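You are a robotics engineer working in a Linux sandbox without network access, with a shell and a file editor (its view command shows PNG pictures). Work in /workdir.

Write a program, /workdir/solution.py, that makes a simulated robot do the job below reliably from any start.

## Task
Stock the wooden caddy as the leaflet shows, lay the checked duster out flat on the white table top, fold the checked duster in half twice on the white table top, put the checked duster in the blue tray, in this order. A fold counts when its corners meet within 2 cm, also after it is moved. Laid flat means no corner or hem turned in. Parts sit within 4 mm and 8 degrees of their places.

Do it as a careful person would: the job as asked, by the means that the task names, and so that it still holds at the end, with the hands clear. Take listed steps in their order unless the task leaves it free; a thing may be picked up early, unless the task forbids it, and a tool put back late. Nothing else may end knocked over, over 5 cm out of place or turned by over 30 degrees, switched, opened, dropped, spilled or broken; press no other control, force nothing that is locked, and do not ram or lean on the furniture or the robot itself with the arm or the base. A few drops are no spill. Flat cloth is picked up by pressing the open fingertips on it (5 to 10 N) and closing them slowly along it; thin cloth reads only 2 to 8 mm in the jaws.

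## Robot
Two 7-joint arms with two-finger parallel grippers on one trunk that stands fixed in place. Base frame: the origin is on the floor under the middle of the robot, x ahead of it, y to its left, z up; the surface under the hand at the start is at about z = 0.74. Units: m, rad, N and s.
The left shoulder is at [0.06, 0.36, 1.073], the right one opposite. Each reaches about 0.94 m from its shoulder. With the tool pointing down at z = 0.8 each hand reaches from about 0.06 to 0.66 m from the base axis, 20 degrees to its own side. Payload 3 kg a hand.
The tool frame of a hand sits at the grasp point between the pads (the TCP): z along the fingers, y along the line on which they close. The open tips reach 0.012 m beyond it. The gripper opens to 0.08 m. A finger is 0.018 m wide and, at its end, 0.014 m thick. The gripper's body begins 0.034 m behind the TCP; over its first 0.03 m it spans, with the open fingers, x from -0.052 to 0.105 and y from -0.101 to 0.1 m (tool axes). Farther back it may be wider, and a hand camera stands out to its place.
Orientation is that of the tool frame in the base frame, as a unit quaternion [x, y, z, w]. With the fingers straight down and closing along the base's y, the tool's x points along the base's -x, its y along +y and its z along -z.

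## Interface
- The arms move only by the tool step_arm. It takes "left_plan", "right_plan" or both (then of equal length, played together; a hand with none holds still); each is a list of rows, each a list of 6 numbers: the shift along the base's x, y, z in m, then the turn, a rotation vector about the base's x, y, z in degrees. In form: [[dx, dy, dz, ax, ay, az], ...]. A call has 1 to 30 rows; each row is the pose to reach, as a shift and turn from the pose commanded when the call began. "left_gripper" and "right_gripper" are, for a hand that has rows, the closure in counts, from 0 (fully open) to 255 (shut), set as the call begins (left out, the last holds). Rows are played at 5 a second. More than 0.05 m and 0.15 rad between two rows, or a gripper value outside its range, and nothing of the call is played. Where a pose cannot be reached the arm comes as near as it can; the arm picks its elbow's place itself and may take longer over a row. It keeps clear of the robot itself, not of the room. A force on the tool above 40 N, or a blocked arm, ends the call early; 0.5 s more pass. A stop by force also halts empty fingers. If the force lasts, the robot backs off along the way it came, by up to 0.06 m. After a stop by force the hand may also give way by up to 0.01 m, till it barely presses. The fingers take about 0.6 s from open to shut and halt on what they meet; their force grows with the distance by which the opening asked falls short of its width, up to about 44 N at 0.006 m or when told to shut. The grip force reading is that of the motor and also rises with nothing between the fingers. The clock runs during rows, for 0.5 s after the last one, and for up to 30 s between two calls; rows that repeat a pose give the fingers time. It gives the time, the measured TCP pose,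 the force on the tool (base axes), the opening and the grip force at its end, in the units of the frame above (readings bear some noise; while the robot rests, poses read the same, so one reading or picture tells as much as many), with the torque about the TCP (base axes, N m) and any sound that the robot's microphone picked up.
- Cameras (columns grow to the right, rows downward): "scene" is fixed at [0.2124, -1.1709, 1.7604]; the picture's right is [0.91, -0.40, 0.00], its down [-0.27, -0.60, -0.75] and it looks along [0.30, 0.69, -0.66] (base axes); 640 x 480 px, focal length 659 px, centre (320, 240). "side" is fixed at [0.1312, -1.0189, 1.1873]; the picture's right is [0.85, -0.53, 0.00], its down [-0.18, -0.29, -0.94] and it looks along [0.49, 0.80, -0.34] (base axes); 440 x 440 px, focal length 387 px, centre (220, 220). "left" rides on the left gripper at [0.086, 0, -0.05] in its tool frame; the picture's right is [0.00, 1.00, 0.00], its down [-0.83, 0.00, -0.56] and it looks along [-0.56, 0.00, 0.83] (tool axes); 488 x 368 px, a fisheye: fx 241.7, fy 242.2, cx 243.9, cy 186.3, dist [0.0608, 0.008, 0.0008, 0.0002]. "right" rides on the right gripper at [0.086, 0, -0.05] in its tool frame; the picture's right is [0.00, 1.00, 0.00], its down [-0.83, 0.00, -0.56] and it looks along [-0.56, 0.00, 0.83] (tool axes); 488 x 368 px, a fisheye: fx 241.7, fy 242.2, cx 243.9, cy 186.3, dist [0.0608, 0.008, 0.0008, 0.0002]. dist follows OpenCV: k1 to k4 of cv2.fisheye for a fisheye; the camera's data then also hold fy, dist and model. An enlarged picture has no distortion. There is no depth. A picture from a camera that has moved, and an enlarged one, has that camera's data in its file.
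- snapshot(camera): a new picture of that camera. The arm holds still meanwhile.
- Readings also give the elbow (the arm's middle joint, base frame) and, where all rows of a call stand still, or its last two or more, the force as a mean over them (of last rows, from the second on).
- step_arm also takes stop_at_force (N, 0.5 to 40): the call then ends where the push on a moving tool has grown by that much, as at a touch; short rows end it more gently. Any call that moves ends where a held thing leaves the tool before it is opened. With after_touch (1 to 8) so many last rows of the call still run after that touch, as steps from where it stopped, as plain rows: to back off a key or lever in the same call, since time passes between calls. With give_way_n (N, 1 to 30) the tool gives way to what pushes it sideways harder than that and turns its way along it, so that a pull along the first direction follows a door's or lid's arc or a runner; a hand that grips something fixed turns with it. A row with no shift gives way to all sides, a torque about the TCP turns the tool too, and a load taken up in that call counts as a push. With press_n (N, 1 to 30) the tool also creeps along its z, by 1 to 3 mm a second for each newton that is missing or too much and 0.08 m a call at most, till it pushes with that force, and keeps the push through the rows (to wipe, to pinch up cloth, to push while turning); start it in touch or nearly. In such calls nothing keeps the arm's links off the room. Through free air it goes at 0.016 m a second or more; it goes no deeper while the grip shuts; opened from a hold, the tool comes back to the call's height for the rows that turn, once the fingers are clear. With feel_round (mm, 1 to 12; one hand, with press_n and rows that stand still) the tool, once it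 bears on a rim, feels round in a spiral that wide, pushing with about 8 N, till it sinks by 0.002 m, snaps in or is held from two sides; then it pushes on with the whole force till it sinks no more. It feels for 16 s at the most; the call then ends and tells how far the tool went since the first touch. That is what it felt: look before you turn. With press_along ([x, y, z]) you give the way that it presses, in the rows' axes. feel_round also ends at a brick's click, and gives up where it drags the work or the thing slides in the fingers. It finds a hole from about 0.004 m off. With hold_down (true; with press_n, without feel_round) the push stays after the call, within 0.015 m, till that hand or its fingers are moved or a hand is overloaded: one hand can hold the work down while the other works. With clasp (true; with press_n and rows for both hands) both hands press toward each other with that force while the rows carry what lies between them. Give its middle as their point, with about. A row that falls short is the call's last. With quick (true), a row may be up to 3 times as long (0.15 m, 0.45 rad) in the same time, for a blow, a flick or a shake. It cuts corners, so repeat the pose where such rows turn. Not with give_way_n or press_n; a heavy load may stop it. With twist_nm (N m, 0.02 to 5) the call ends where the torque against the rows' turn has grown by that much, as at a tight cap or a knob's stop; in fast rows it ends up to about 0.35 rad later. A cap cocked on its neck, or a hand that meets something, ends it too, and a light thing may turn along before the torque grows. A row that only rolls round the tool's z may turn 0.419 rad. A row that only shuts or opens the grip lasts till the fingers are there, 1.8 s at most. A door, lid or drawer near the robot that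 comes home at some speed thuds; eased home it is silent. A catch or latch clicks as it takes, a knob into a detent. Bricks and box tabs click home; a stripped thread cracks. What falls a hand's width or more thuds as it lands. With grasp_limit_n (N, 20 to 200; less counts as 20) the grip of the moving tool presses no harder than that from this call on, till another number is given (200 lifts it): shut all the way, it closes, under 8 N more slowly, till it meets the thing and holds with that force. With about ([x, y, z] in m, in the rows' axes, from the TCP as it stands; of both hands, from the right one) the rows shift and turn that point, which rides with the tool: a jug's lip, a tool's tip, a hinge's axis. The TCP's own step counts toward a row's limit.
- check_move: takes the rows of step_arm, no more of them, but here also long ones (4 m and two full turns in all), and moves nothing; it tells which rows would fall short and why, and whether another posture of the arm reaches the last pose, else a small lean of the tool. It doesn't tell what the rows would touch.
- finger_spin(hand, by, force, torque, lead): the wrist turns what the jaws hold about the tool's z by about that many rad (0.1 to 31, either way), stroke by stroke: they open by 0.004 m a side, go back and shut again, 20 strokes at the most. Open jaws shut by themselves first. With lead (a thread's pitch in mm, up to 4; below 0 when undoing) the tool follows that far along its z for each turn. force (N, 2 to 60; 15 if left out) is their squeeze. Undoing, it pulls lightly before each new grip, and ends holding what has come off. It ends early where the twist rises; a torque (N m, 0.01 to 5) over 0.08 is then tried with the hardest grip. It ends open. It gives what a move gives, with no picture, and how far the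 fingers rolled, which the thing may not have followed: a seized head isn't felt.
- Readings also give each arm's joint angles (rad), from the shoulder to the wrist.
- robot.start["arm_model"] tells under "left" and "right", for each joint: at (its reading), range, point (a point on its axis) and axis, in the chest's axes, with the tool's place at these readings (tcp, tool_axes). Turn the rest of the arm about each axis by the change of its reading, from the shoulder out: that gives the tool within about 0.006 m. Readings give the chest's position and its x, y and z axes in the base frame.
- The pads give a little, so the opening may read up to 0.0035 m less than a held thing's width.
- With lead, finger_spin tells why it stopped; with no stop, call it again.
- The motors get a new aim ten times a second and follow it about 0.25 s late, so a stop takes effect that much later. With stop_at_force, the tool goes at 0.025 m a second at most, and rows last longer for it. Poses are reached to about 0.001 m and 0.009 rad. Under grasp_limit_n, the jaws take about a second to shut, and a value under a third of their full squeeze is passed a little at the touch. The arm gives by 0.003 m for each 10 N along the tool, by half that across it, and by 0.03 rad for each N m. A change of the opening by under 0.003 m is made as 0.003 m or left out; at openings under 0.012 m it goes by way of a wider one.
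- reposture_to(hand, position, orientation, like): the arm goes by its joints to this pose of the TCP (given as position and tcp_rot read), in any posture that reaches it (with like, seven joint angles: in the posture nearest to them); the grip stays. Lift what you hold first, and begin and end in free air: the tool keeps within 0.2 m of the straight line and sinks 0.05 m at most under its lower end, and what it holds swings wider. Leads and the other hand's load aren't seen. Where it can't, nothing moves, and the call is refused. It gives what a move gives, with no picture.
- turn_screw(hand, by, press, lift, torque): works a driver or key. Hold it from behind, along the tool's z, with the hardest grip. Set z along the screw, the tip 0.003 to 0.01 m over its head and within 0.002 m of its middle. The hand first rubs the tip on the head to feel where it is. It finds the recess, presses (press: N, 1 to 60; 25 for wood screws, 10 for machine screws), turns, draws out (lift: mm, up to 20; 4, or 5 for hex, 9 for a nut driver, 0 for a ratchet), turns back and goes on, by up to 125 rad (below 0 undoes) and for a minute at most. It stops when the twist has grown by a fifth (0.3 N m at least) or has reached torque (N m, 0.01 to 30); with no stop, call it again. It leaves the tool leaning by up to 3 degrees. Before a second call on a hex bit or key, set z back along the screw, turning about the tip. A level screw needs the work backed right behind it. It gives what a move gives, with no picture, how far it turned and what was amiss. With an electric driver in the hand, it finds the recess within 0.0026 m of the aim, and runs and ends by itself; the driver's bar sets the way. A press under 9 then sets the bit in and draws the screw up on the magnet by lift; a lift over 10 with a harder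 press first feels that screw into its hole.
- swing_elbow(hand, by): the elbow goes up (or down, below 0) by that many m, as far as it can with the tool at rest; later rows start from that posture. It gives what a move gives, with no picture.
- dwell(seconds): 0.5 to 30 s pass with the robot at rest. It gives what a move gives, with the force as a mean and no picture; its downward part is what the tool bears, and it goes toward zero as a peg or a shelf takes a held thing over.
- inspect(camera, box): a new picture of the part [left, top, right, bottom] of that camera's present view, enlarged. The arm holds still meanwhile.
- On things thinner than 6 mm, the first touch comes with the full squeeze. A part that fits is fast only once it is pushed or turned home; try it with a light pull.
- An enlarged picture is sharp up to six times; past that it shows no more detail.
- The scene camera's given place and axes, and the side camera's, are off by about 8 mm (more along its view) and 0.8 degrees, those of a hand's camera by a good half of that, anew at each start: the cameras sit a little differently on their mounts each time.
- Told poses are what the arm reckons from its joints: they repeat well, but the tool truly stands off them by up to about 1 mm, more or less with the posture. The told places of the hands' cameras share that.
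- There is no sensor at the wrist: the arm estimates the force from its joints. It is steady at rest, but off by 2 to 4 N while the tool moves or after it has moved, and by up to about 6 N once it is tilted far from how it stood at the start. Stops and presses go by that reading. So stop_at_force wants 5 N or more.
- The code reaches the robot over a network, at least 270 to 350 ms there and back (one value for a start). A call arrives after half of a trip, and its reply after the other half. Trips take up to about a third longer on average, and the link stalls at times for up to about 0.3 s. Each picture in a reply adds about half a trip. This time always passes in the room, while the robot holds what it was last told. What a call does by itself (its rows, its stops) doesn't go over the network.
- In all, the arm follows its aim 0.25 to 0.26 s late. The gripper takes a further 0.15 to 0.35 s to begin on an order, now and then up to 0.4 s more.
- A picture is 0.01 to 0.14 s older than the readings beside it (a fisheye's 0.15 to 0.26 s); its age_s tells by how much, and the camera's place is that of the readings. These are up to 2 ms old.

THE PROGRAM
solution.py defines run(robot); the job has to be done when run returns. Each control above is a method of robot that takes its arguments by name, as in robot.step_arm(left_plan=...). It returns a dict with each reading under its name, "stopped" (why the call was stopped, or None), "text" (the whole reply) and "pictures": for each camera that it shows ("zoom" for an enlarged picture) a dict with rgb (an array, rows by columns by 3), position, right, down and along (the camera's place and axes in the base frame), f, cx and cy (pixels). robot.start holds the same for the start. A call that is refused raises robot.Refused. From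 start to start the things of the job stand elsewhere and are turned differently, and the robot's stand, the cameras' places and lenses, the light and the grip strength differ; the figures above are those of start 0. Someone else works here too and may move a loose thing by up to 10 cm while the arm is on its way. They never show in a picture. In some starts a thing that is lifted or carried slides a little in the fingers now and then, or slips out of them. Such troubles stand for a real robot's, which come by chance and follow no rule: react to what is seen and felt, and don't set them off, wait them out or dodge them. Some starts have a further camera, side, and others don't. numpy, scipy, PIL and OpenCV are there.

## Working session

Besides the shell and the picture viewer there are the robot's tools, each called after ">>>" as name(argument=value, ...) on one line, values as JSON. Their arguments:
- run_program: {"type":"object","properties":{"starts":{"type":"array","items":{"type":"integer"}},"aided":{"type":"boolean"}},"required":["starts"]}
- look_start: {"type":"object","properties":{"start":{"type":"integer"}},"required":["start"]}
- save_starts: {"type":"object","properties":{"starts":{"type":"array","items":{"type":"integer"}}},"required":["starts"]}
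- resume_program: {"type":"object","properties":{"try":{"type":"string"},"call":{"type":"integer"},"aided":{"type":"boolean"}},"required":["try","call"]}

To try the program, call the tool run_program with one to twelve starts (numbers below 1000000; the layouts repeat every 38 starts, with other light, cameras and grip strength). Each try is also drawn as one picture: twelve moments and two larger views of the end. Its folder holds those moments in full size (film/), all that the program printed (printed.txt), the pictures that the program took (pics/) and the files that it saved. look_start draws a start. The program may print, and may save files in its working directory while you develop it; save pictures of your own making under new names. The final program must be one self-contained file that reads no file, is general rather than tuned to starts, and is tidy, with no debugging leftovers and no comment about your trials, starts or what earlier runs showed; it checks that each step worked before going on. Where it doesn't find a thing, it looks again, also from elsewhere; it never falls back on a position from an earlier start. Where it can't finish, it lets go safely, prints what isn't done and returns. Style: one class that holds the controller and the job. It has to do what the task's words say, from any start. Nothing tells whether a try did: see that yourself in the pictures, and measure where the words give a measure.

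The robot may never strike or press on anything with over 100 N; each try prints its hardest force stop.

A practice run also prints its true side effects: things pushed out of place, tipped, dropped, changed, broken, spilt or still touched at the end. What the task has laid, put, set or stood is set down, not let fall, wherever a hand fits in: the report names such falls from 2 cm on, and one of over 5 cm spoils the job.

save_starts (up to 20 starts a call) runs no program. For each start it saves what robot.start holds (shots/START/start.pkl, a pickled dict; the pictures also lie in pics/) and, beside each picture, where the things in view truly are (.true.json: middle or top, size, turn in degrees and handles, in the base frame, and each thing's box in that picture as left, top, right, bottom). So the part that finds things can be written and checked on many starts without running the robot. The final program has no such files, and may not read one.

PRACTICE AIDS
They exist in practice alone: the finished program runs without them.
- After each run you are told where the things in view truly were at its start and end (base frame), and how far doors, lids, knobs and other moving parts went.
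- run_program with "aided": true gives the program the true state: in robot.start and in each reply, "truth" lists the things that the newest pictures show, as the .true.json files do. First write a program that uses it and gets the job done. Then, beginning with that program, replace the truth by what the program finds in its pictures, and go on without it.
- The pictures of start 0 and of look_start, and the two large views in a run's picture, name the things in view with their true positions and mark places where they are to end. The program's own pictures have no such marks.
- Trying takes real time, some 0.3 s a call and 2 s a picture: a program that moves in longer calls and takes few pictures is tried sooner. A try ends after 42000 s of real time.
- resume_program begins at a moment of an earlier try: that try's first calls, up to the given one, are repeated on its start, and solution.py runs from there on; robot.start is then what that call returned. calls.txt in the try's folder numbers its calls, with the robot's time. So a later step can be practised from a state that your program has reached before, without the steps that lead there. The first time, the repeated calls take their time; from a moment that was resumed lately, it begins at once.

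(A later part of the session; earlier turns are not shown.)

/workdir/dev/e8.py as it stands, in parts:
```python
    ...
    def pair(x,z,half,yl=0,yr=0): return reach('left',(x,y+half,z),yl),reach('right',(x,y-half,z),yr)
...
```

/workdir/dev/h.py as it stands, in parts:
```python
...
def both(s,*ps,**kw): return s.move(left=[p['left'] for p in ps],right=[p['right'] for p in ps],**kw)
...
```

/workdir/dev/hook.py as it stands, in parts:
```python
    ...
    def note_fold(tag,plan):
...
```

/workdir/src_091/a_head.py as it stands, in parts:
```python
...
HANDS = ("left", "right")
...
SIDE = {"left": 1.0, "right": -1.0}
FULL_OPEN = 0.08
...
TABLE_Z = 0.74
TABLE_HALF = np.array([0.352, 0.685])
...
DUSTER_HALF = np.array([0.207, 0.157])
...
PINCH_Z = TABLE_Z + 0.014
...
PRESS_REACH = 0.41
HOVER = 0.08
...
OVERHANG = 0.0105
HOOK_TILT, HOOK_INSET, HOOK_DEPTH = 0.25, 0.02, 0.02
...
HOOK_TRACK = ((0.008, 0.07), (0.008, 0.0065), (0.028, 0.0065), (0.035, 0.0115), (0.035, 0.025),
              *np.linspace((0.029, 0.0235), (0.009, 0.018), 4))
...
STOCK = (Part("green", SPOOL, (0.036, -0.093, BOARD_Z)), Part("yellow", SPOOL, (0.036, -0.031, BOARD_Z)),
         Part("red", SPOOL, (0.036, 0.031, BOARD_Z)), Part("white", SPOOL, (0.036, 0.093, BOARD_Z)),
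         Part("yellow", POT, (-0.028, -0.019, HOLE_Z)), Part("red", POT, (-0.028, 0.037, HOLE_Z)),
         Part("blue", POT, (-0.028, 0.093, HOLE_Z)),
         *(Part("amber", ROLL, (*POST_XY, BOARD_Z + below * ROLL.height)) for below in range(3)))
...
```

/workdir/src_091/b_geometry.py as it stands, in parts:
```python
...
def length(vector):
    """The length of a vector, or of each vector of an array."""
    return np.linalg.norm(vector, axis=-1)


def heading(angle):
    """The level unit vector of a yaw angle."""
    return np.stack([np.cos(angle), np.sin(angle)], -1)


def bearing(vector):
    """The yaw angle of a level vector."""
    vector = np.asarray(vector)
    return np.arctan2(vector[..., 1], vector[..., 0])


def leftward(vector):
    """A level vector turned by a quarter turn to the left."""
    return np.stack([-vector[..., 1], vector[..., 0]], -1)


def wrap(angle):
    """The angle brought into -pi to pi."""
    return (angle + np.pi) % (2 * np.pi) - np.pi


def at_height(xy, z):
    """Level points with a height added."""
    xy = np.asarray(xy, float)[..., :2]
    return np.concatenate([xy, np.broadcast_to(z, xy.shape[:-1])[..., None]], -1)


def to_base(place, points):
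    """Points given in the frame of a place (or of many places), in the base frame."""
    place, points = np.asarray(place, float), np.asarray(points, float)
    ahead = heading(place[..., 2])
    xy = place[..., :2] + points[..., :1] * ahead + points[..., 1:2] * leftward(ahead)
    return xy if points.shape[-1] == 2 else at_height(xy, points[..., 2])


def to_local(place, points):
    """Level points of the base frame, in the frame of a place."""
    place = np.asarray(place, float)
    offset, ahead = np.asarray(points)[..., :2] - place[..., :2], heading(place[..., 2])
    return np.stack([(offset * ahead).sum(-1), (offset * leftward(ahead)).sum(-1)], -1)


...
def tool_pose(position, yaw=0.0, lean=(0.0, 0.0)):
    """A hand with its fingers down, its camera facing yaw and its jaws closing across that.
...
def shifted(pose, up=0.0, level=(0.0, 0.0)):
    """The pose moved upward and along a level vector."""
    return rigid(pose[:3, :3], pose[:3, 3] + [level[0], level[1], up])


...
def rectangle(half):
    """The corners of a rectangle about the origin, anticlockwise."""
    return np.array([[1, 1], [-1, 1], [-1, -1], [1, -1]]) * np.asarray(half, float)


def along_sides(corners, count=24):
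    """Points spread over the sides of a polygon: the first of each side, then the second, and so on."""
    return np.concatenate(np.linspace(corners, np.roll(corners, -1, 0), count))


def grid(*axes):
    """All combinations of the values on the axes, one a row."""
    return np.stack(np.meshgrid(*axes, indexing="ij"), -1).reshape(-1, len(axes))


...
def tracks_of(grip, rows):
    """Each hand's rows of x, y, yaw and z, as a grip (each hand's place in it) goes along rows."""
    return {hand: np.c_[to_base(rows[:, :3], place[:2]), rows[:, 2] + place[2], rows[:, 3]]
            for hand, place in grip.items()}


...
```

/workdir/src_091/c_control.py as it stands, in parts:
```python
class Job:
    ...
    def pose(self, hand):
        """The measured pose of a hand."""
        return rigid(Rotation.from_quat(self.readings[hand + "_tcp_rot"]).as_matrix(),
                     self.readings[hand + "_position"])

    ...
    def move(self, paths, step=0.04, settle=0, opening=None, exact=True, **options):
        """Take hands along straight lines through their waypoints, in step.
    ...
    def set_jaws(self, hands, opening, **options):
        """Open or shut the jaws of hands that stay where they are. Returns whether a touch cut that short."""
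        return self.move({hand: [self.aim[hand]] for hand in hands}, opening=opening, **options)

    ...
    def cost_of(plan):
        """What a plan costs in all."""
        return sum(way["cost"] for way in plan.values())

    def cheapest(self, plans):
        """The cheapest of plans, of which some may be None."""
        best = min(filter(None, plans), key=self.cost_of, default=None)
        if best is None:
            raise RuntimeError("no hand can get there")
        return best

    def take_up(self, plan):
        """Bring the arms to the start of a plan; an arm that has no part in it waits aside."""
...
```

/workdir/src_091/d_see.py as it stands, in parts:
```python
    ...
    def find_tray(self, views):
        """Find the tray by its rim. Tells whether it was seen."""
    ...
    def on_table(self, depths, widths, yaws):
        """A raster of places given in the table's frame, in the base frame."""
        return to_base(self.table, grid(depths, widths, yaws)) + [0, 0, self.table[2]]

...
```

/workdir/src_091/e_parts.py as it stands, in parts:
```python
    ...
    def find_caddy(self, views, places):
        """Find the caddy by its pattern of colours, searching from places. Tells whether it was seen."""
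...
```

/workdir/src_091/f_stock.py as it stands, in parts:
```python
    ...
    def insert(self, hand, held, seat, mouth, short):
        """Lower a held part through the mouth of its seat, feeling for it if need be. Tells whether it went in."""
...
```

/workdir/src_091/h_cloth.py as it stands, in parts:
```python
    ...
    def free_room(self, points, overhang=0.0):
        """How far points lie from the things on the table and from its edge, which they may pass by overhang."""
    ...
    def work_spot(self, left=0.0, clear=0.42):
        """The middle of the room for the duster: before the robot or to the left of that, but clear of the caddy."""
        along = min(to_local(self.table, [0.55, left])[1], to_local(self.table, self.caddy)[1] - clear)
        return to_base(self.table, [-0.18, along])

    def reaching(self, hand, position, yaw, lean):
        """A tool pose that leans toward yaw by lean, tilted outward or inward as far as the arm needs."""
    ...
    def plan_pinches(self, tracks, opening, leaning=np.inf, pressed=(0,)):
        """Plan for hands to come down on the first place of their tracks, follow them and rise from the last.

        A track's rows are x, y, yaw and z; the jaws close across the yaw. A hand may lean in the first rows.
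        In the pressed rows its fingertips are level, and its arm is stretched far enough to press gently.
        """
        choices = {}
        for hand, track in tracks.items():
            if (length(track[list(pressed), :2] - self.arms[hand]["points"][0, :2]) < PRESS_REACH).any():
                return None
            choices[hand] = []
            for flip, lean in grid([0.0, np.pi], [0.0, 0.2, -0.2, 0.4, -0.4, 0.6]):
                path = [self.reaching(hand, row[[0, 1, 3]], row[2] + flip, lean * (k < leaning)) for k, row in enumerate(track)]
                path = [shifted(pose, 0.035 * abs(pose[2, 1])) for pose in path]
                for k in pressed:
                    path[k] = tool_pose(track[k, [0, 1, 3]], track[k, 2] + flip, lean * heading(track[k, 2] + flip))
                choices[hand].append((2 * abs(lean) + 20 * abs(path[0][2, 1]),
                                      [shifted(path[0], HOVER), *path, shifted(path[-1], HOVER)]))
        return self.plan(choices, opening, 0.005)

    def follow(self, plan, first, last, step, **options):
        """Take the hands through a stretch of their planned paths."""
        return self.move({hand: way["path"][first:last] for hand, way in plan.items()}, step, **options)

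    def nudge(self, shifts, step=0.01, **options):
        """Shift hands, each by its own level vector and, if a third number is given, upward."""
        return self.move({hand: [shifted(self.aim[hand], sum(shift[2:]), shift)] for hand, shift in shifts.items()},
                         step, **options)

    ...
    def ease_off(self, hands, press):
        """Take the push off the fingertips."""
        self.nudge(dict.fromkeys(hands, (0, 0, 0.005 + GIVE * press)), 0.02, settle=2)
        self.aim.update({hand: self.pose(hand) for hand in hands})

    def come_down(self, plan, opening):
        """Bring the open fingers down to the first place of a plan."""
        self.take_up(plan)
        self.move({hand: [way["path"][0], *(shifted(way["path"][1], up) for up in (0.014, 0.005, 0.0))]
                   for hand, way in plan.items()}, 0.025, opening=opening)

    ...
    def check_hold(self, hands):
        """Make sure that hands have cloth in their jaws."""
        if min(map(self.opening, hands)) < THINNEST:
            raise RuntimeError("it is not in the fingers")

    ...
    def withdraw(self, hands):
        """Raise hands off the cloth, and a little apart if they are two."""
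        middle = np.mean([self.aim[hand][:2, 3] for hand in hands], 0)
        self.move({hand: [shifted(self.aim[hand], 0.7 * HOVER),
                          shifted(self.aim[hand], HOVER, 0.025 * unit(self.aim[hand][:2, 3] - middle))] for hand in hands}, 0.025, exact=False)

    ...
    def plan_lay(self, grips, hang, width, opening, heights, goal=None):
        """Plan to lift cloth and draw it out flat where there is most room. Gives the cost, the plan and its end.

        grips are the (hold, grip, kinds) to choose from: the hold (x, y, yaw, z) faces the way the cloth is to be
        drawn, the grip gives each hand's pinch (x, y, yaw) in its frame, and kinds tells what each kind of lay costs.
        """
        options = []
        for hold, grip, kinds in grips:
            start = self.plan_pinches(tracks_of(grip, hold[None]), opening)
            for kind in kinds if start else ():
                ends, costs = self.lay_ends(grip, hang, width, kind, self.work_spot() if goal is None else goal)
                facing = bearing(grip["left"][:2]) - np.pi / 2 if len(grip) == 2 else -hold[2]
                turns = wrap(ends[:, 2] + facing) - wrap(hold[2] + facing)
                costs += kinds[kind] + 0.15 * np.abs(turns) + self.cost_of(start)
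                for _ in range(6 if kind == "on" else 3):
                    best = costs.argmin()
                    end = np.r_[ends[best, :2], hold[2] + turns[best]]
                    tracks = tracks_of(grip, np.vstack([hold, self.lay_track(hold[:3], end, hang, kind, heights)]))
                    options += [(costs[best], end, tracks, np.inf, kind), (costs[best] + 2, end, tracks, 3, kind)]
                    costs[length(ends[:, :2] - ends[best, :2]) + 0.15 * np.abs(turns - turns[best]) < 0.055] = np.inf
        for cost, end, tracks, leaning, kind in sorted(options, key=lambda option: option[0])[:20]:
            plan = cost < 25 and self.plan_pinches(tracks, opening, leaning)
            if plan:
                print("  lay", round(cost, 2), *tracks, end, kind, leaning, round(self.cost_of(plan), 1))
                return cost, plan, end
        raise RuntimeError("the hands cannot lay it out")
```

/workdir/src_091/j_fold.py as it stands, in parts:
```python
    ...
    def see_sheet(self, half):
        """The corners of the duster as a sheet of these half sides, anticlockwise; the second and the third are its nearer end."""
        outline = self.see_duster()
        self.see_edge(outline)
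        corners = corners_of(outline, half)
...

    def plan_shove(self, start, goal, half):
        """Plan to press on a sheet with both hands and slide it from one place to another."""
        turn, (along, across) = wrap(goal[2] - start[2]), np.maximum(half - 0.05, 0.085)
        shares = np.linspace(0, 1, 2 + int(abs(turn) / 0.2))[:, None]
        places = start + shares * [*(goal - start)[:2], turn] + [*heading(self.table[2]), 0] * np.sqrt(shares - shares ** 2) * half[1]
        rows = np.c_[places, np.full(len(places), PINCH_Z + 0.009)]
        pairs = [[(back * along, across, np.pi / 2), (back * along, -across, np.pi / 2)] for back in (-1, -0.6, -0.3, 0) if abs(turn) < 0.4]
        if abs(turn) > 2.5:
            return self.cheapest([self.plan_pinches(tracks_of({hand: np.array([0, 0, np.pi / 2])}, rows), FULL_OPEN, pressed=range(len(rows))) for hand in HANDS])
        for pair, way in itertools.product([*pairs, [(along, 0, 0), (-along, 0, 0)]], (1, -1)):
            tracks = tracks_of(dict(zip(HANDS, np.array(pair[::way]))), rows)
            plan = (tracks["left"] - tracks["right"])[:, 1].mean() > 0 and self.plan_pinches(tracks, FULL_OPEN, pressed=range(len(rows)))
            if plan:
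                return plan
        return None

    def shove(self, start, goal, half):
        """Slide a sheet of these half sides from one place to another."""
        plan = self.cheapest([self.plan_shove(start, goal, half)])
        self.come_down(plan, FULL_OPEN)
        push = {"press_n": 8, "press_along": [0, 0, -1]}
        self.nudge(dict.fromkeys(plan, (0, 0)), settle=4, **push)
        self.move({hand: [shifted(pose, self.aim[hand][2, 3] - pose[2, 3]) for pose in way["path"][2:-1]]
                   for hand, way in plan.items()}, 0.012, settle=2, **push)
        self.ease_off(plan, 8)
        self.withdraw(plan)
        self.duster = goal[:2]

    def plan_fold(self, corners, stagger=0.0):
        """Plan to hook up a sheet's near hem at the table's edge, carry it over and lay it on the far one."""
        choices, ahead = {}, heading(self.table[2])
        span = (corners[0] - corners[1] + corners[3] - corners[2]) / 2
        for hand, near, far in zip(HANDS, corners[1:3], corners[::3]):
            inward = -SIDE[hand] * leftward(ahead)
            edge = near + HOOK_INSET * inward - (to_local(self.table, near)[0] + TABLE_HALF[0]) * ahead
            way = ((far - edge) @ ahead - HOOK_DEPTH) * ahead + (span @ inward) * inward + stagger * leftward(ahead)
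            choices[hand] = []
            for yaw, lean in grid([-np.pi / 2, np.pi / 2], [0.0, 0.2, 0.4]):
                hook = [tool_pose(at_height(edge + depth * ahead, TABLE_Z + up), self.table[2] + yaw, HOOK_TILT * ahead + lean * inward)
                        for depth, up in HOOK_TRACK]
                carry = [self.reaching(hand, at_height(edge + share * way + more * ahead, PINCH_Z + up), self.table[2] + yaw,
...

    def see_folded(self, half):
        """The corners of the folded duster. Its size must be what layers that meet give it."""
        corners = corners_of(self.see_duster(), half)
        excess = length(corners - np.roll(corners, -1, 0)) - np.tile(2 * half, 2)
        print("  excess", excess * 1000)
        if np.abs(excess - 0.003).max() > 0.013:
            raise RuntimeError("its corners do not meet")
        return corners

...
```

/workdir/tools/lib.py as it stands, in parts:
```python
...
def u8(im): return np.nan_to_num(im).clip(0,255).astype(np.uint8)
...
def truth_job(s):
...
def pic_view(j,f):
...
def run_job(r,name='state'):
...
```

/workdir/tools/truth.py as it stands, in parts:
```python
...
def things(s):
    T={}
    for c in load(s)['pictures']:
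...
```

```bash
cd /workdir && python3 - <<'E'
import re
s=open('src/j_fold.py').read()
a=s.index('    def plan_shove'); b=s.index('    def see_folded')
new='''    def plan_shove(self, start, goal, half):
        """Plan to press on a sheet and slide it from one place to another, on a bow that keeps it off other things.

        One hand turns the folded duster; a larger sheet takes both.
        """
        turn, (along, across) = wrap(goal[2] - start[2]), np.maximum(half - 0.05, 0.085)
        shares = np.linspace(0, 1, 2 + int(abs(turn) / 0.2))[:, None]
        bows = grid([0.0, -0.06, -0.12], [0.0, -0.06, 0.06, -0.12, 0.12, -0.2], [0.0])[:, None]
        ways = (start + shares * [*(goal - start)[:2], turn]
                + to_base([0, 0, self.table[2]], bows + [half[1], 0, 0]) * np.sqrt(shares - shares ** 2))
        room = self.free_room(to_base(ways[:, 1:, None], along_sides(rectangle(half))), 1).min((1, 2))
        pairs = [[(back * along, side * across, np.pi / 2) for side in (1, -1)] for back in (-1, -0.6, -0.3, 0) if abs(turn) < 0.4]
        pairs += [[(share * along, 0, 0), (-other * along, 0, 0)] for share, other in grid([1, 0.6], [1, 0.6])]
        grips = [dict(zip(HANDS, np.array(pair[::way]))) for pair in pairs for way in (1, -1)]
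        if half.max() < DUSTER_HALF[1]:
            grips = [{hand: np.array([0, 0, np.pi / 2])} for hand in HANDS[::-1]]
        for grip, places in itertools.product(grips, ways[np.argsort(length(bows[:, 0]) - 8 * room.clip(None, 0.03))[:4]]):
            tracks = tracks_of(grip, np.c_[places, np.full(len(places), PINCH_Z + 0.009)])
            crossed = len(grip) == 2 and (tracks["left"] - tracks["right"])[:, 1].mean() < 0
            plan = not crossed and self.plan_pinches(tracks, FULL_OPEN, pressed=range(len(places)))
            if plan:
                return plan
        return None

    def shove(self, start, goal, half):
        """Slide a sheet of these half sides from one place to another."""
        plan = self.cheapest([self.plan_shove(start, goal, half)])
        self.come_down(plan, FULL_OPEN)
        self.nudge(dict.fromkeys(plan, (0, 0, -0.012)), 0.0015, stop_at_force=5)
        push = {"press_n": 8, "press_along": [0, 0, -1]}
        self.nudge(dict.fromkeys(plan, (0, 0)), settle=4, **push)
        self.move({hand: [shifted(pose, self.aim[hand][2, 3] - pose[2, 3]) for pose in way["path"][2:-1]]
                   for hand, way in plan.items()}, 0.012, settle=2, **push)
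        self.ease_off(plan, 8)
        self.withdraw(plan)
        self.duster = goal[:2]

    def plan_fold(self, corners, stagger=0.0):
        """Plan to hook up a sheet's near hem at the table's edge, carry it over and lay it on the far one.

        If the far hem is hard to reach, the hands first draw the sheet a way off the table.
        """
        ahead, span = heading(self.table[2]), (corners[0] - corners[1] + corners[3] - corners[2]) / 2
        excess = length(corners[::3] - [self.arms[hand]["points"][0, :2] for hand in HANDS]).max() - 0.77
        for draw in dict.fromkeys(np.clip([excess, 1.0, 0.0], 0.0, 0.35 * length(span))):
            choices = {hand: [] for hand in HANDS}
            for hand, near, far in zip(HANDS, corners[1:3], corners[::3]):
                inward = -SIDE[hand] * leftward(ahead)
                edge = near + HOOK_INSET * inward - (to_local(self.table, near)[0] + TABLE_HALF[0]) * ahead
                way = ((far - edge) @ ahead - HOOK_DEPTH) * ahead + (span @ inward) * inward + stagger * leftward(ahead)
                for yaw, lean in grid([-np.pi / 2, np.pi / 2], [0.0, 0.2, -0.2, 0.4, -0.4]):
                    hook = [tool_pose(at_height(edge + depth * ahead, TABLE_Z + up), self.table[2] + yaw, HOOK_TILT * ahead + lean * inward)
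                            for depth, up in (*HOOK_TRACK, HOOK_TRACK[-1] - [draw, 0])]
                    carry = [self.reaching(hand, at_height(edge + share * way + (more - draw) * ahead, PINCH_Z + up), self.table[2] + yaw,
                                           -lean * SIDE[hand] * np.sign(yaw))
                             for share, more, up in ((0, 0.04, 0.035), (0.5, 0.0, 0.49 * length(way)), (1, -0.03, 0.04), (1, 0.0, 0.01), (1, 0.035, 0.011), (1, 0.035, HOVER))]
                    choices[hand].append((abs(lean), hook + carry))
            plan = self.plan(choices, FULL_OPEN, 0.0, swings=(0.0, -0.5, 0.5, -1.0, 1.0, -1.4, 1.4))
            if plan:
                self.draw = draw
                return plan
        return None

    def fold_spot(self, half):
        """A place for a sheet of these half sides, its near hem just over the table's edge, at which the hands can fold it."""
        middle = max(to_local(self.table, self.work_spot(clear=0.36))[1], -0.15)
        for place in self.on_table([half[0] - OVERHANG - TABLE_HALF[0]], middle + np.array(sorted(np.arange(-0.18, 0.2, 0.03), key=abs)), [0.0]):
            corners = to_base(place, rectangle(half))
            if self.free_room(along_sides(corners), 1).min() > 0.02 and self.plan_fold(corners):
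                return place
        raise RuntimeError("there is no place at which the hands can fold it")

    def line_up(self, half, goal):
        """Slide the duster, a sheet of these half sides, till its near hem lies just over the table's edge. Gives its corners."""
        for attempt in range(6):
            corners = self.see_sheet(half)
            misses = to_local(goal, corners[1:3])[:, 0] + half[0]
            print("  overhangs", (OVERHANG - misses) * 1000)
            if np.abs(misses).max() < 0.002 + 0.0003 * attempt and length(corners.mean(0) - goal[:2]) < 0.015:
                return corners
            yaw = bearing(leftward(corners[2] - corners[1]))
            self.shove(to_base([*corners[1:3].mean(0), yaw], [half[0], 0.0, yaw]), goal, half)
        raise RuntimeError("it would not lie along the table's edge")

    def fold(self, half, stagger=0.0):
        """Fold the duster, a sheet of these half sides, across its length."""
        goal = self.fold_spot(half)
        plan = self.cheapest([self.plan_fold(self.line_up(half, goal), stagger)])
        self.take_up(plan)
        self.note_fold("start", plan)
        self.follow(plan, 0, 2, 0.015, opening=FULL_OPEN)
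        self.follow(plan, 2, 5, 0.004)
        for k, opening in enumerate(np.linspace(FULL_OPEN, 0.0, 5)[1:], 5):
            self.follow(plan, k, k + 1, 0.003, opening=opening, grasp_limit_n=200)
        self.note_fold("shut", plan)
        self.check_hold(plan)
        self.folded = True
        self.follow(plan, 9, 10, 0.01)
        self.note_fold("drawn", plan)
        self.follow(plan, 10, 12, 0.012)
        self.note_fold("apex", plan)
        self.follow(plan, 12, -2, 0.012)
        self.note_fold("over", plan)
        self.duster = np.mean([self.aim[hand][:2, 3] for hand in HANDS], 0) - 0.4 * half[0] * heading(goal[2])
        self.set_jaws(plan, 0.03)
        self.follow(plan, -2, -1, 0.01)
        self.withdraw(plan)
        self.note_fold("end", plan)

'''
open('src/j_fold.py','w').write(s[:a]+new+s[b:])
E
cat > tools/feas.py <<'E'
from lib import *
import sys
def one(s):
    j=truth_job(s); j.loose=[]; j.seated=list(STOCK); home=j.tray; j.tray=j.on_table([-0.15],[-0.54],[0.0])[0]; out=['%2d'%s]
    E=np.array([*to_base(j.table,[-TABLE_HALF[0],0]),j.table[2]]); loc=lambda p:np.round(to_local(E,p),2)
    out+=['work',loc(j.work_spot())[1]]
    H2=DUSTER_HALF[::-1]/[1,2]
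    def sh(a,b,half):
        p=j.plan_shove(a,b,half)
        return 'NONE' if not p else '%.2f/%.1f'%(length(p['left']['path'][1][:2,3]-p['right']['path'][1][:2,3]),j.cost_of(p))
    try:
        st=np.array([*to_base(E,[0.192,loc(j.work_spot())[1]]),E[2]-np.pi/2])
        for H in (DUSTER_HALF,H2):
            t=time.time(); g=j.fold_spot(H); p=j.plan_fold(to_base(g,rectangle(H)))
            out+=['| g',loc(g)[1],'d%.2f'%j.draw,[int(w['index']) for w in p.values()],'tilt',*['%.2f'%np.arccos(-w['path'][-2][2,2]) for w in p.values()],'%.0fs'%(time.time()-t),sh(st,g,H),sh(g,g+[0.003,0,0],H)]
            st=np.array([*to_base(g,[0.1035-j.draw,0]),E[2]-np.pi/2])
    except RuntimeError as e: out+=[str(e)]
    print(*out,flush=True)
for s in map(int,sys.argv[1:]): one(s)
E
cd tools; export OMP_NUM_THREADS=1 OPENBLAS_NUM_THREADS=1; (python3 feas.py $(seq 0 18) > /tmp/a.txt 2>&1 & python3 feas.py $(seq 19 37) > /tmp/b.txt 2>&1; wait); cat /tmp/a.txt /tmp/b.txt
```

```text
 0 work -0.1 | g -0.04 d0.02 [0, 1] tilt 0.12 0.20 1s 0.31/0.1 0.21/0.1 | g -0.04 d0.00 [0, 3] tilt 0.00 0.40 1s 0.21/0.9 0.17/0.5
 1 work -0.06 | g -0.0 d0.05 [0, 7] tilt 0.12 0.20 1s 0.31/0.1 0.21/0.1 | g -0.0 d0.00 [8, 5] tilt 0.40 0.00 1s 0.21/0.6 0.17/0.5
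 2 work -0.06 | g -0.06 d0.09 [0, 5] tilt 0.00 0.12 1s NONE 0.21/0.1 | g -0.06 d0.00 [0, 6] tilt 0.00 0.22 1s 0.21/0.9 0.17/0.5
/workdir/tools/feas.py:15: RuntimeWarning: invalid value encountered in arccos
  out+=['| g',loc(g)[1],'d%.2f'%j.draw,[int(w['index']) for w in p.values()],'tilt',*['%.2f'%np.arccos(-w['path'][-2][2,2]) for w in p.values()],'%.0fs'%(time.time()-t),sh(st,g,H),sh(g,g+[0.003,0,0],H)]
 3 work -0.05 | g 0.01 d0.05 [2, 5] tilt 0.24 0.06 1s 0.31/2.6 0.21/0.1 | g 0.01 d0.00 [1, 5] tilt 0.20 nan 1s 0.21/0.9 0.17/0.6
 4 work -0.06 | g -0.0 d0.04 [4, 5] tilt 0.39 nan 1s 0.31/0.9 0.21/0.1 | g -0.0 d0.00 [1, 5] tilt 0.20 nan 1s 0.21/0.9 0.17/0.5
 5 work -0.03 | g 0.02 d0.00 [2, 5] tilt 0.20 nan 1s 0.31/0.1 0.21/0.1 | g 0.02 d0.00 [0, 6] tilt 0.00 0.20 1s 0.21/0.9 0.17/0.5
 6 work -0.01 | g 0.05 d0.05 [2, 7] tilt 0.23 0.20 1s 0.31/0.1 0.21/0.1 | g 0.05 d0.00 [1, 5] tilt 0.20 0.00 1s 0.21/0.6 0.17/0.5
 7 work -0.05 | g 0.01 d0.01 [0, 7] tilt 0.12 0.20 1s 0.31/0.1 0.21/0.1 | g 0.01 d0.00 [0, 3] tilt nan 0.40 1s 0.21/0.9 0.17/0.5
 8 work 0.0 | g 0.03 d0.09 [0, 5] tilt 0.12 nan 1s NONE 0.21/0.1 | g 0.03 d0.01 [0, 6] tilt 0.12 0.20 1s 0.21/0.9 0.17/0.6
 9 work -0.04 | g -0.04 d0.01 [0, 5] tilt 0.12 0.00 1s 0.31/0.1 0.21/0.1 | g -0.04 d0.00 [1, 5] tilt 0.20 0.00 1s 0.21/0.5 0.17/0.5
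10 work -0.01 there is no place at which the hands can fold it
11 work -0.02 | g 0.04 d0.09 [0, 7] tilt 0.12 0.20 1s 0.31/0.1 0.21/0.1 | g 0.04 d0.01 [0, 6] tilt 0.12 0.20 1s 0.21/0.6 0.17/0.5
12 work -0.08 | g -0.02 d0.04 [5, 7] tilt 0.12 0.20 1s 0.31/0.1 0.21/0.1 | g -0.02 d0.00 [1, 5] tilt 0.20 0.00 1s 0.21/0.6 0.17/0.5
13 work -0.05 | g -0.05 d0.04 [0, 5] tilt 0.00 0.12 1s 0.31/1.8 0.21/0.1 | g -0.05 d0.00 [0, 6] tilt 0.00 0.20 1s 0.21/0.9 0.17/0.5
14 work 0.0 | g 0.06 d0.04 [0, 5] tilt 0.12 0.00 1s 0.31/0.1 0.21/0.1 | g 0.06 d0.00 [8, 5] tilt 0.40 0.00 1s 0.21/0.6 0.17/0.5
15 work -0.1 | g -0.04 d0.08 [2, 5] tilt 0.22 nan 1s 0.31/0.9 0.21/0.1 | g -0.04 d0.00 [0, 6] tilt 0.12 0.20 1s 0.21/0.9 0.17/0.6
16 work 0.0 | g 0.06 d0.01 [2, 5] tilt 0.24 0.00 1s 0.31/0.1 0.21/0.1 | g 0.06 d0.00 [1, 5] tilt 0.20 0.00 1s 0.21/0.5 0.17/0.5
17 work -0.07 | g -0.01 d0.00 [0, 5] tilt 0.06 0.12 1s 0.31/0.2 0.21/0.1 | g -0.01 d0.00 [0, 6] tilt nan 0.20 1s 0.21/0.9 0.17/0.5
18 work -0.14 | g -0.08 d0.00 [0, 7] tilt 0.00 0.20 1s 0.31/0.1 0.21/0.1 | g -0.08 d0.00 [0, 3] tilt 0.00 0.40 1s 0.21/0.9 0.17/0.5
19 work -0.15 | g -0.09 d0.04 [0, 5] tilt 0.00 0.06 1s 0.31/1.0 0.21/0.1 | g -0.09 d0.00 [1, 5] tilt 0.20 0.00 1s 0.21/1.0 0.17/0.5
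/workdir/tools/feas.py:15: RuntimeWarning: invalid value encountered in arccos
  out+=['| g',loc(g)[1],'d%.2f'%j.draw,[int(w['index']) for w in p.values()],'tilt',*['%.2f'%np.arccos(-w['path'][-2][2,2]) for w in p.values()],'%.0fs'%(time.time()-t),sh(st,g,H),sh(g,g+[0.003,0,0],H)]
20 work -0.06 | g -0.0 d0.00 [2, 5] tilt 0.20 0.00 1s 0.31/0.1 0.21/0.1 | g -0.0 d0.00 [0, 3] tilt nan 0.40 1s 0.21/0.6 0.17/0.5
21 work -0.07 | g -0.01 d0.01 [0, 5] tilt 0.12 nan 1s 0.31/0.1 0.21/0.1 | g -0.01 d0.00 [1, 5] tilt 0.20 nan 1s 0.21/0.6 0.17/0.5
22 work -0.02 | g 0.04 d0.05 [2, 5] tilt 0.23 0.00 1s 0.31/0.6 0.21/0.1 | g 0.04 d0.00 [0, 6] tilt nan 0.20 1s 0.21/0.9 0.17/0.5
23 work -0.08 | g 0.01 d0.00 [0, 9] tilt nan 0.40 2s NONE 0.21/0.1 | g -0.02 d0.00 [1, 3] tilt 0.20 0.40 1s 0.21/0.6 0.21/0.5
24 work -0.0 | g 0.06 d0.00 [2, 7] tilt 0.20 0.20 1s 0.31/0.1 0.21/0.1 | g 0.06 d0.00 [1, 5] tilt 0.20 0.00 1s 0.21/0.5 0.17/0.5
25 work 0.03 | g 0.09 d0.04 [0, 7] tilt 0.12 0.20 1s 0.31/0.1 0.21/0.1 | g 0.09 d0.00 [1, 5] tilt 0.20 0.00 1s 0.21/0.5 0.17/0.5
26 work -0.19 | g -0.15 d0.00 [2, 5] tilt 0.20 0.00 1s 0.31/0.1 0.21/0.1 | g -0.15 d0.00 [1, 5] tilt 0.20 0.00 1s 0.21/0.5 0.17/0.5
27 work -0.22 | g -0.15 d0.07 [0, 5] tilt 0.00 0.12 1s NONE 0.21/0.1 | g -0.15 d0.00 [0, 6] tilt 0.00 0.20 1s 0.21/1.0 0.17/0.5
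28 work -0.08 | g -0.02 d0.10 [2, 5] tilt 0.25 0.00 1s 0.31/0.9 0.21/0.1 | g -0.02 d0.02 [1, 5] tilt 0.23 0.00 1s 0.21/0.9 0.17/0.6
29 work -0.12 | g -0.06 d0.00 [0, 1] tilt 0.24 0.20 2s 0.31/0.1 0.21/0.1 | g -0.06 d0.00 [1, 3] tilt 0.20 0.40 1s 0.21/0.5 0.21/0.5
30 work -0.01 | g 0.05 d0.04 [0, 7] tilt 0.12 0.20 1s 0.31/0.1 0.21/0.1 | g 0.05 d0.00 [0, 3] tilt 0.00 0.40 1s 0.21/0.6 0.17/0.5
31 work -0.07 | g -0.1 d0.00 [0, 1] tilt 0.24 0.20 6s 0.31/0.1 0.21/0.1 | g -0.01 d0.00 [1, 3] tilt 0.20 0.40 1s 0.21/0.6 0.17/0.5
32 work 0.01 | g 0.01 d0.01 [0, 5] tilt 0.00 0.12 1s 0.31/0.6 0.21/0.1 | g 0.01 d0.00 [0, 6] tilt 0.00 0.20 1s 0.21/0.9 0.17/0.5
33 work -0.13 | g -0.07 d0.12 [2, 5] tilt 0.28 0.00 1s 0.31/2.5 0.21/0.1 | g -0.07 d0.05 [1, 5] tilt 0.24 0.00 1s 0.21/0.9 0.17/0.6
34 work -0.09 | g -0.09 d0.01 [0, 5] tilt 0.00 0.12 1s 0.31/0.9 0.21/0.1 | g -0.09 d0.00 [0, 6] tilt 0.00 0.20 1s 0.21/0.9 0.17/0.5
35 work -0.12 | g -0.06 d0.05 [0, 5] tilt 0.00 0.06 1s 0.31/1.0 0.21/0.1 | g -0.06 d0.00 [0, 6] tilt 0.00 0.20 1s 0.21/1.0 0.17/0.5
36 work -0.15 | g -0.15 d0.00 [2, 5] tilt 0.20 0.06 1s 0.31/0.1 0.21/0.1 | g -0.15 d0.00 [0, 6] tilt 0.00 0.20 1s 0.21/0.9 0.17/0.6
37 work -0.16 | g -0.1 d0.11 [2, 3] tilt 0.30 0.40 1s 0.31/0.5 0.21/0.1 | g -0.1 d0.06 [1, 5] tilt 0.24 0.00 1s 0.21/0.9 0.17/0.5
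```

```bash
cd /workdir && python3 - <<'E'
s=open('src/j_fold.py').read()
a=s.index('        for grip, places in itertools.product(grips, ways['); b=s.index('    def shove')
new='''        options = []
        for (rank, grip), (places, cost) in itertools.product(enumerate(grips), zip(ways, length(bows[:, 0]) - 8 * room.clip(None, 0.03))):
            tracks = tracks_of(grip, np.c_[places, np.full(len(places), PINCH_Z + 0.009)])
            stretch = max(length(track[:, :2] - self.arms[hand]["points"][0, :2]).max() for hand, track in tracks.items())
            if len(grip) == 1 or (tracks["left"] - tracks["right"])[:, 1].mean() > 0:
                options.append((0.1 * rank + cost + 4 * max(stretch - 0.79, 0), tracks))
        plans = (self.plan_pinches(tracks, FULL_OPEN, pressed=range(len(shares)))
                 for _, tracks in sorted(options, key=lambda option: option[0])[:20])
        return next(filter(None, plans), None)

'''
s=s[:a]+new+s[b:]
s=s.replace("choices[hand].append((abs(lean), hook + carry))","choices[hand].append((2 * abs(lean), hook + carry))")
open('src/j_fold.py','w').write(s)
s=open('src/h_cloth.py').read()
s=s.replace('''if (length(track[list(pressed), :2] - self.arms[hand]["points"][0, :2]) < PRESS_REACH).any():''','''if pressed and length(track[0, :2] - self.arms[hand]["points"][0, :2]) < PRESS_REACH:''')
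open('src/h_cloth.py','w').write(s)
E
sed -i 's/np.arccos(-w\[.path.\]\[-2\]\[2,2\])/np.arccos(min(1,-w["path"][-2][2,2]))/' tools/feas.py
cd tools; export OMP_NUM_THREADS=1 OPENBLAS_NUM_THREADS=1; (python3 feas.py 2 3 8 13 15 1 14 > /tmp/a.txt 2>&1 & python3 feas.py 23 27 28 33 35 37 30 > /tmp/b.txt 2>&1; wait); cat /tmp/a.txt /tmp/b.txt
```

```text
 2 work -0.06 | g -0.06 d0.09 [0, 5] tilt 0.00 0.12 1s 0.25/1.0 0.21/0.1 | g -0.06 d0.00 [0, 6] tilt 0.00 0.22 1s 0.21/0.9 0.17/0.5
 3 work -0.05 | g 0.01 d0.05 [2, 5] tilt 0.24 0.06 1s 0.31/1.0 0.21/0.1 | g 0.01 d0.00 [1, 5] tilt 0.20 0.00 1s 0.21/0.9 0.17/0.6
 8 work 0.0 | g 0.03 d0.09 [0, 5] tilt 0.12 0.00 1s 0.25/0.9 0.21/0.1 | g 0.03 d0.01 [0, 6] tilt 0.12 0.20 1s 0.21/0.9 0.17/0.6
13 work -0.05 | g -0.05 d0.04 [0, 5] tilt 0.00 0.12 1s 0.31/0.5 0.21/0.1 | g -0.05 d0.00 [0, 6] tilt 0.00 0.20 1s 0.21/0.9 0.17/0.5
15 work -0.1 | g -0.04 d0.08 [5, 5] tilt 0.12 0.00 1s 0.31/0.9 0.21/0.1 | g -0.04 d0.00 [0, 6] tilt 0.12 0.20 1s 0.21/0.9 0.17/0.6
 1 work -0.06 | g -0.0 d0.05 [0, 7] tilt 0.12 0.20 1s 0.31/0.1 0.21/0.1 | g -0.0 d0.00 [8, 5] tilt 0.40 0.00 1s 0.21/0.6 0.17/0.5
14 work 0.0 | g 0.06 d0.04 [0, 5] tilt 0.12 0.00 1s 0.31/0.1 0.21/0.1 | g 0.06 d0.00 [8, 5] tilt 0.40 0.00 1s 0.21/0.6 0.17/0.5
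23 work -0.08 | g 0.01 d0.00 [0, 9] tilt 0.00 0.40 2s NONE NONE | g -0.02 d0.00 [1, 3] tilt 0.20 0.40 1s 0.21/0.6 NONE
27 work -0.22 | g -0.15 d0.07 [0, 5] tilt 0.00 0.12 1s 0.25/0.6 0.21/0.1 | g -0.15 d0.00 [0, 6] tilt 0.00 0.20 1s 0.21/1.0 0.17/0.5
28 work -0.08 | g -0.02 d0.10 [5, 5] tilt 0.12 0.00 1s 0.31/0.2 0.21/0.1 | g -0.02 d0.02 [1, 5] tilt 0.23 0.00 1s 0.21/0.9 0.17/0.6
33 work -0.13 | g -0.07 d0.12 [2, 5] tilt 0.28 0.00 1s 0.31/1.0 0.21/0.1 | g -0.07 d0.05 [1, 5] tilt 0.24 0.00 1s 0.21/0.9 0.17/0.6
35 work -0.12 | g -0.06 d0.05 [0, 5] tilt 0.00 0.06 1s 0.31/1.0 0.21/0.1 | g -0.06 d0.00 [0, 6] tilt 0.00 0.20 1s 0.21/1.0 0.17/0.5
37 work -0.16 | g -0.1 d0.11 [2, 3] tilt 0.30 0.40 1s 0.31/0.5 0.21/0.1 | g -0.1 d0.06 [1, 5] tilt 0.24 0.00 1s 0.21/0.9 0.17/0.5
30 work -0.01 | g 0.05 d0.04 [0, 7] tilt 0.12 0.20 1s 0.31/0.1 NONE | g 0.05 d0.00 [0, 3] tilt 0.00 0.40 1s 0.21/0.6 NONE
```

```bash
cd /workdir && cat src/e_parts.py | sed -n 1,110p; tail -22 runs/082_start102/log.txt | cut -c1-200; ls runs/082_start102 runs/082_start102/pics
```

```text
    # ------------------------------------------------------------ seeing the caddy and its parts

    def caddy_obstacles(self, without=None):
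        """The caddy, the parts and the crumpled duster, which yields about the part left out, as obstacles.

        Till the caddy is found, the whole table counts as that high.
        """
        if self.caddy is None:
            return [block(self.table, TABLE_HALF, POST_Z)]
        heap = np.array(self.heap)
        for cloth in heap if without is not None else ():
            cloth[5] -= max(without.shape.radius + 0.012 - side_gap(cloth, middle_of(without)), 0)
        return [block(self.caddy, BOARD_HALF, BOARD_Z),
                block([*to_base(self.caddy, POST_XY), 0.0], (0, 0), POST_Z, POST_RADIUS),
                *(block([*to_base(self.caddy, part.spot)[:2], 0.0], (0, 0), PEG_Z, PEG_RADIUS)
                  for part in STOCK if part.shape is SPOOL),
                *(block_of(part) for part in self.loose + self.in_caddy() if part is not without), *heap]

    def in_caddy(self):
        """The parts that are seated, with their spots in the base frame."""
        return [part._replace(spot=to_base(self.caddy, part.spot)) for part in self.seated]

    def find_caddy(self, views, places):
        """Find the caddy by its pattern of colours, searching from places. Tells whether it was seen."""
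        marks = {"amber": [at_height(grid([-0.06, 0.0, 0.06], [-0.118, -0.06, 0.005, 0.063, 0.118]), BOARD_Z)]}
        for part in STOCK[:-3]:
            z = part.spot[2] + part.shape.height if part in self.seated else (part.spot[2] + BOARD_Z) / 2
            marks.setdefault(part.colour, []).append(circle([*part.spot[:2], z], 0.016 if part.shape.bore else 0.006, 6))
        layers = [(view, tint(view["image"], colour), np.vstack(points))
                  for colour, points in marks.items() for view in views if colour != "white"]

        def likeness(places, _):
            found = np.hstack([sample(view, to_base(places[:, None], points), image) for view, image, points in layers])
            return np.nansum(found, 1, keepdims=True) / np.maximum(np.isfinite(found).sum(1, keepdims=True), 35)

        place, marks = best_place(likeness, places, 0.016, 0.003, BOARD_HALF[1])
        self.contrast = marks
        if marks[0] > 0.5:
            self.caddy = place
        return marks[0] > 0.5

    def fit_caddy(self, view):
        """The caddy's exact pose in a view, or None if it is not seen about where it stood."""
        outline = along_sides(at_height(rectangle(BOARD_HALF), BOARD_Z))
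        strokes = [np.stack([outline[:-4], outline[4:]], 1), rim([*POST_XY, POST_Z], POST_RADIUS - 0.0025, 20)]
        for part in STOCK[:-3]:
            if part in self.seated:
                strokes.append(rim(np.add(part.spot, [0, 0, part.shape.height]), part.shape.radius))
            elif part.shape is SPOOL:
                strokes.append(rim(part.spot, DISC_RADIUS))
            else:
                strokes += [rim([*part.spot[:2], BOARD_Z], HOLE_RADIUS), rim([DOT_X, part.spot[1], BOARD_Z], DOT_RADIUS)]
        start = upright([*self.caddy[:2], 0.0], self.caddy[2])
        pose, share = fit_edges(view, np.vstack(strokes), start, (0.005, 0.005, 0, 0, 0, 0.05))
        self.share = share
        if share < 0.35:
            return None
        self.caddy = np.array([*pose[:2, 3], bearing(pose[:2, 0])])
        return pose

    def find_heap(self, views):
        """Find the crumpled duster, as the largest patch of reddish checks, and keep it as an obstacle."""
        spots = level_grid(self.table, 0.78, 0.004, TABLE_Z + 0.02)
        votes = []
        for view in views:
            vote = sample(view, spots, reddish(view["image"]) * ~self.on_leaflet(view))
            votes.append(np.where(unit(view["frame"][:3, 3] - spots)[..., 2] > 0.65, vote - 0.4, np.nan))
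        checks = (np.nansum(votes, 0) > 0) & within(self.table, TABLE_HALF, spots) & ~within(self.caddy, BOARD_HALF, spots)
        patches, count = ndimage.label(ndimage.binary_closing(checks, iterations=2))
        if count:
            patch = np.float32(spots[patches == 1 + np.bincount(patches.ravel())[1:].argmax(), :2])
            self.duster, way = line_through(patch)
            self.heap = [block([*middle, np.radians(turn)], np.array(sides) / 2 - 0.01, HEAP_Z, 0.016)
                         for middle, sides, turn in map(cv2.minAreaRect, np.array_split(patch[np.argsort(patch @ way)], 4))]

    def accounted_for(self, view, colour):
        """The pixels of a view where things already known may show a colour."""
        hulls = [hull_of(part) for part in self.loose + self.in_caddy() if colour in (part.colour, "white")]
        for part in STOCK:
            if part.colour == colour and part.shape is not ROLL:
                radius = DISC_RADIUS if part.shape is SPOOL else HOLE_RADIUS
                hulls.append(circle(to_base(self.caddy, [*part.spot[:2], BOARD_Z]), radius + 0.002))
            if part[:2] == (colour, POT):
                hulls.append(circle(to_base(self.caddy, [DOT_X, part.spot[1], BOARD_Z]), DOT_RADIUS + 0.002))
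        if colour == "amber":
            hulls += [hull_of_block(wood) for wood in self.caddy_obstacles()[:6]]
        if colour == "blue":
            hulls.append(hull_of_block(block(self.tray, TRAY_HALF, TABLE_Z + TRAY_HEIGHT), 0.005))
        if colour in ("red", "white"):
            hulls += map(hull_of_block, self.heap)
        beyond_table = colour in ("blue", "white") and ~within(self.table, TABLE_HALF - 0.006, ground(view))
        return covered(view, hulls) | beyond_table

    def on_leaflet(self, view):
        """The pixels of a view that the leaflet takes up."""
        return covered(view, [] if self.leaflet is None else [to_base(self.leaflet, along_sides(self.leaflet_card()))])

    def part_marks(self, view, raster, colour, shape):
        """How well a view bears out that a part's top lies at each point of a 2 mm raster; NaN if it cannot tell."""
        share = tint(view["image"], colour) * (colour == "white" or ~self.accounted_for(view, colour))
        layers = np.dstack([share, view["image"].max(-1), self.on_leaflet(view)])
        share, value, on_card = np.moveaxis(np.nan_to_num(sample(view, raster, layers), nan=-1.0), -1, 0)
        usable = (value >= 0) & (unit(view["frame"][:3, 3] - raster)[..., 2] > 0.55)
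        if self.leaflet is not None:
            usable &= (on_card <= 0) | (to_local(self.leaflet, raster)[..., 0] < 0.01)
        radius, bore = shape.radius / 0.002, shape.bore / 0.002
        face = (bore + 1 if bore else -1, radius - 1)
        light = np.maximum(ring_mean(value, *face), 1)
        if colour == "white":
            beyond = np.clip((ring_mean(value, radius + 1, radius + 3) / light - 0.8) / 0.3, 0, 1)
#32 53.4/39 repo  r n0 p[0.4533, 0.1511, 0.9674] f[0.5, 3.1, 0.3] w0.0801 dq 0.04 
#33 53.4/40 snap right  
#34 57.5/43 repo  r n0 p[0.5186, -0.188, 1.0378] f[-0.5, 2.0, 0.5] w0.0801 dq 0.08 
#35 57.5/43 snap right  
#36 60.7/45 repo  r n0 p[0.3321, -0.5466, 1.04] f[0.4, 0.5, -0.7] w0.0801 dq 0.02 
#37 63.4/47 repo  l n0 p[0.5538, 0.1393, 1.0372] f[1.4, 1.8, 1.2] w0.0801 dq 0.13 
#38 63.4/47 snap left  
#39 65.9/48 repo  l n0 p[0.5816, 0.4095, 1.0377] f[1.1, -0.7, 0.6] w0.0801 dq 0.08 
#40 65.9/49 snap left  
#41 69.0/51 repo  l n0 p[0.6086, 0.6663, 1.0381] f[0.9, 2.0, 2.6] w0.0801 dq 0.01 
#42 69.0/51 snap left  
#43 69.0/53 snap scene  
Traceback (most recent call last):
  File "solution.py", line 2436, in run
    job.get_bearings(); job.heap=[]
    ~~~~~~~~~~~~~~~~^^
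  File "solution.py", line 1235, in get_bearings
    self.take_stock(overview)
    ~~~~~~~~~~~~~~~^^^^^^^^^^
  File "solution.py", line 1218, in take_stock
    raise RuntimeError("the tray or the caddy was not found")
RuntimeError: the tray or the caddy was not found
runs/082_start102:
calls.txt
film
film.png
log.txt
pics
printed.txt
solution.py
state.pkl

runs/082_start102/pics:
000_left.json
000_left.png
000_right.json
000_right.png
000_scene.json
000_scene.png
000_side.json
000_side.png
007_left.json
007_left.png
009_left.json
009_left.png
011_left.json
011_left.png
014_left.json
014_left.png
016_left.json
016_left.png
019_left.json
019_left.png
021_left.json
021_left.png
027_right.json
027_right.png
029_right.json
029_right.png
032_right.json
032_right.png
034_right.json
034_right.png
037_right.json
037_right.png
039_right.json
039_right.png
042_right.json
042_right.png
044_right.json
044_right.png
048_left.json
048_left.png
051_left.json
051_left.png
053_left.json
053_left.png
054_scene.json
054_scene.png
```

```bash
cd /workdir && sed -i 's/for _, tracks in sorted(options, key=lambda option: option\[0\])\[:20\])/for _, tracks in sorted(options, key=lambda option: option[0]))/' src/j_fold.py && cd tools && export OMP_NUM_THREADS=1 OPENBLAS_NUM_THREADS=1; python3 feas.py 23 30; cat > /tmp/t.py <<'E'
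import sys; sys.path.insert(0,'/workdir/tools')
from lib import *
for r in ('102','140'):
    R='/workdir/runs/082_start'+r
    j=run_job(R); T=truth_job(26); print(j.table,j.tray,j.caddy,j.leaflet,'true',T.table,T.tray,T.caddy)
    F=sorted(glob.glob(R+'/pics/*.png'))[-5:-1]; V=[pic_view(j,f) for f in F]
    print(j.find_caddy(V,j.on_table(np.arange(-0.28, 0.2, 0.02), np.arange(-0.6, 0.6, 0.02),np.arange(0, 2 * np.pi, 0.2))),j.contrast,j.caddy)
    print(j.find_caddy(V,T.caddy+grid([0],[0],[0,np.pi])),j.contrast,j.caddy)
    print(j.find_tray(V),j.contrast)
cv2.imwrite('/workdir/view/a.png',np.vstack([np.hstack([u8(v['image']) for v in V[k:k+2]]) for k in (0,2)])[...,::-1])
E
python3 /tmp/t.py
```

```text
23 work -0.08 | g 0.01 d0.00 [0, 9] tilt 0.00 0.40 2s NONE 0.21/0.1 | g -0.02 d0.00 [1, 3] tilt 0.20 0.40 1s 0.21/0.6 0.21/0.5
30 work -0.01 | g 0.05 d0.04 [0, 7] tilt 0.12 0.20 1s 0.31/0.1 0.21/0.1 | g 0.05 d0.00 [0, 3] tilt 0.00 0.40 1s 0.21/0.6 0.17/0.5
[ 0.7175  0.1743 -0.1268] [ 0.5955 -0.0838 -0.2512] None [ 0.8831  0.5786 -0.1579] true [ 0.718   0.175  -0.1222] [ 0.595  -0.086  -0.2618] [ 0.782   0.559  -0.0873]
False [0.3925] None
False [0.3927] None
True [0.625  0.875  0.8571 0.8788]
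[ 0.7316  0.2839 -0.1266] [ 0.5965 -0.0838 -0.2539] None [ 0.8889  0.5791 -0.1488] true [ 0.718   0.175  -0.1222] [ 0.595  -0.086  -0.2618] [ 0.782   0.559  -0.0873]
False [0.3073] None
False [0.3081] None
True [0.6154 0.871  0.8571 0.8889]
```

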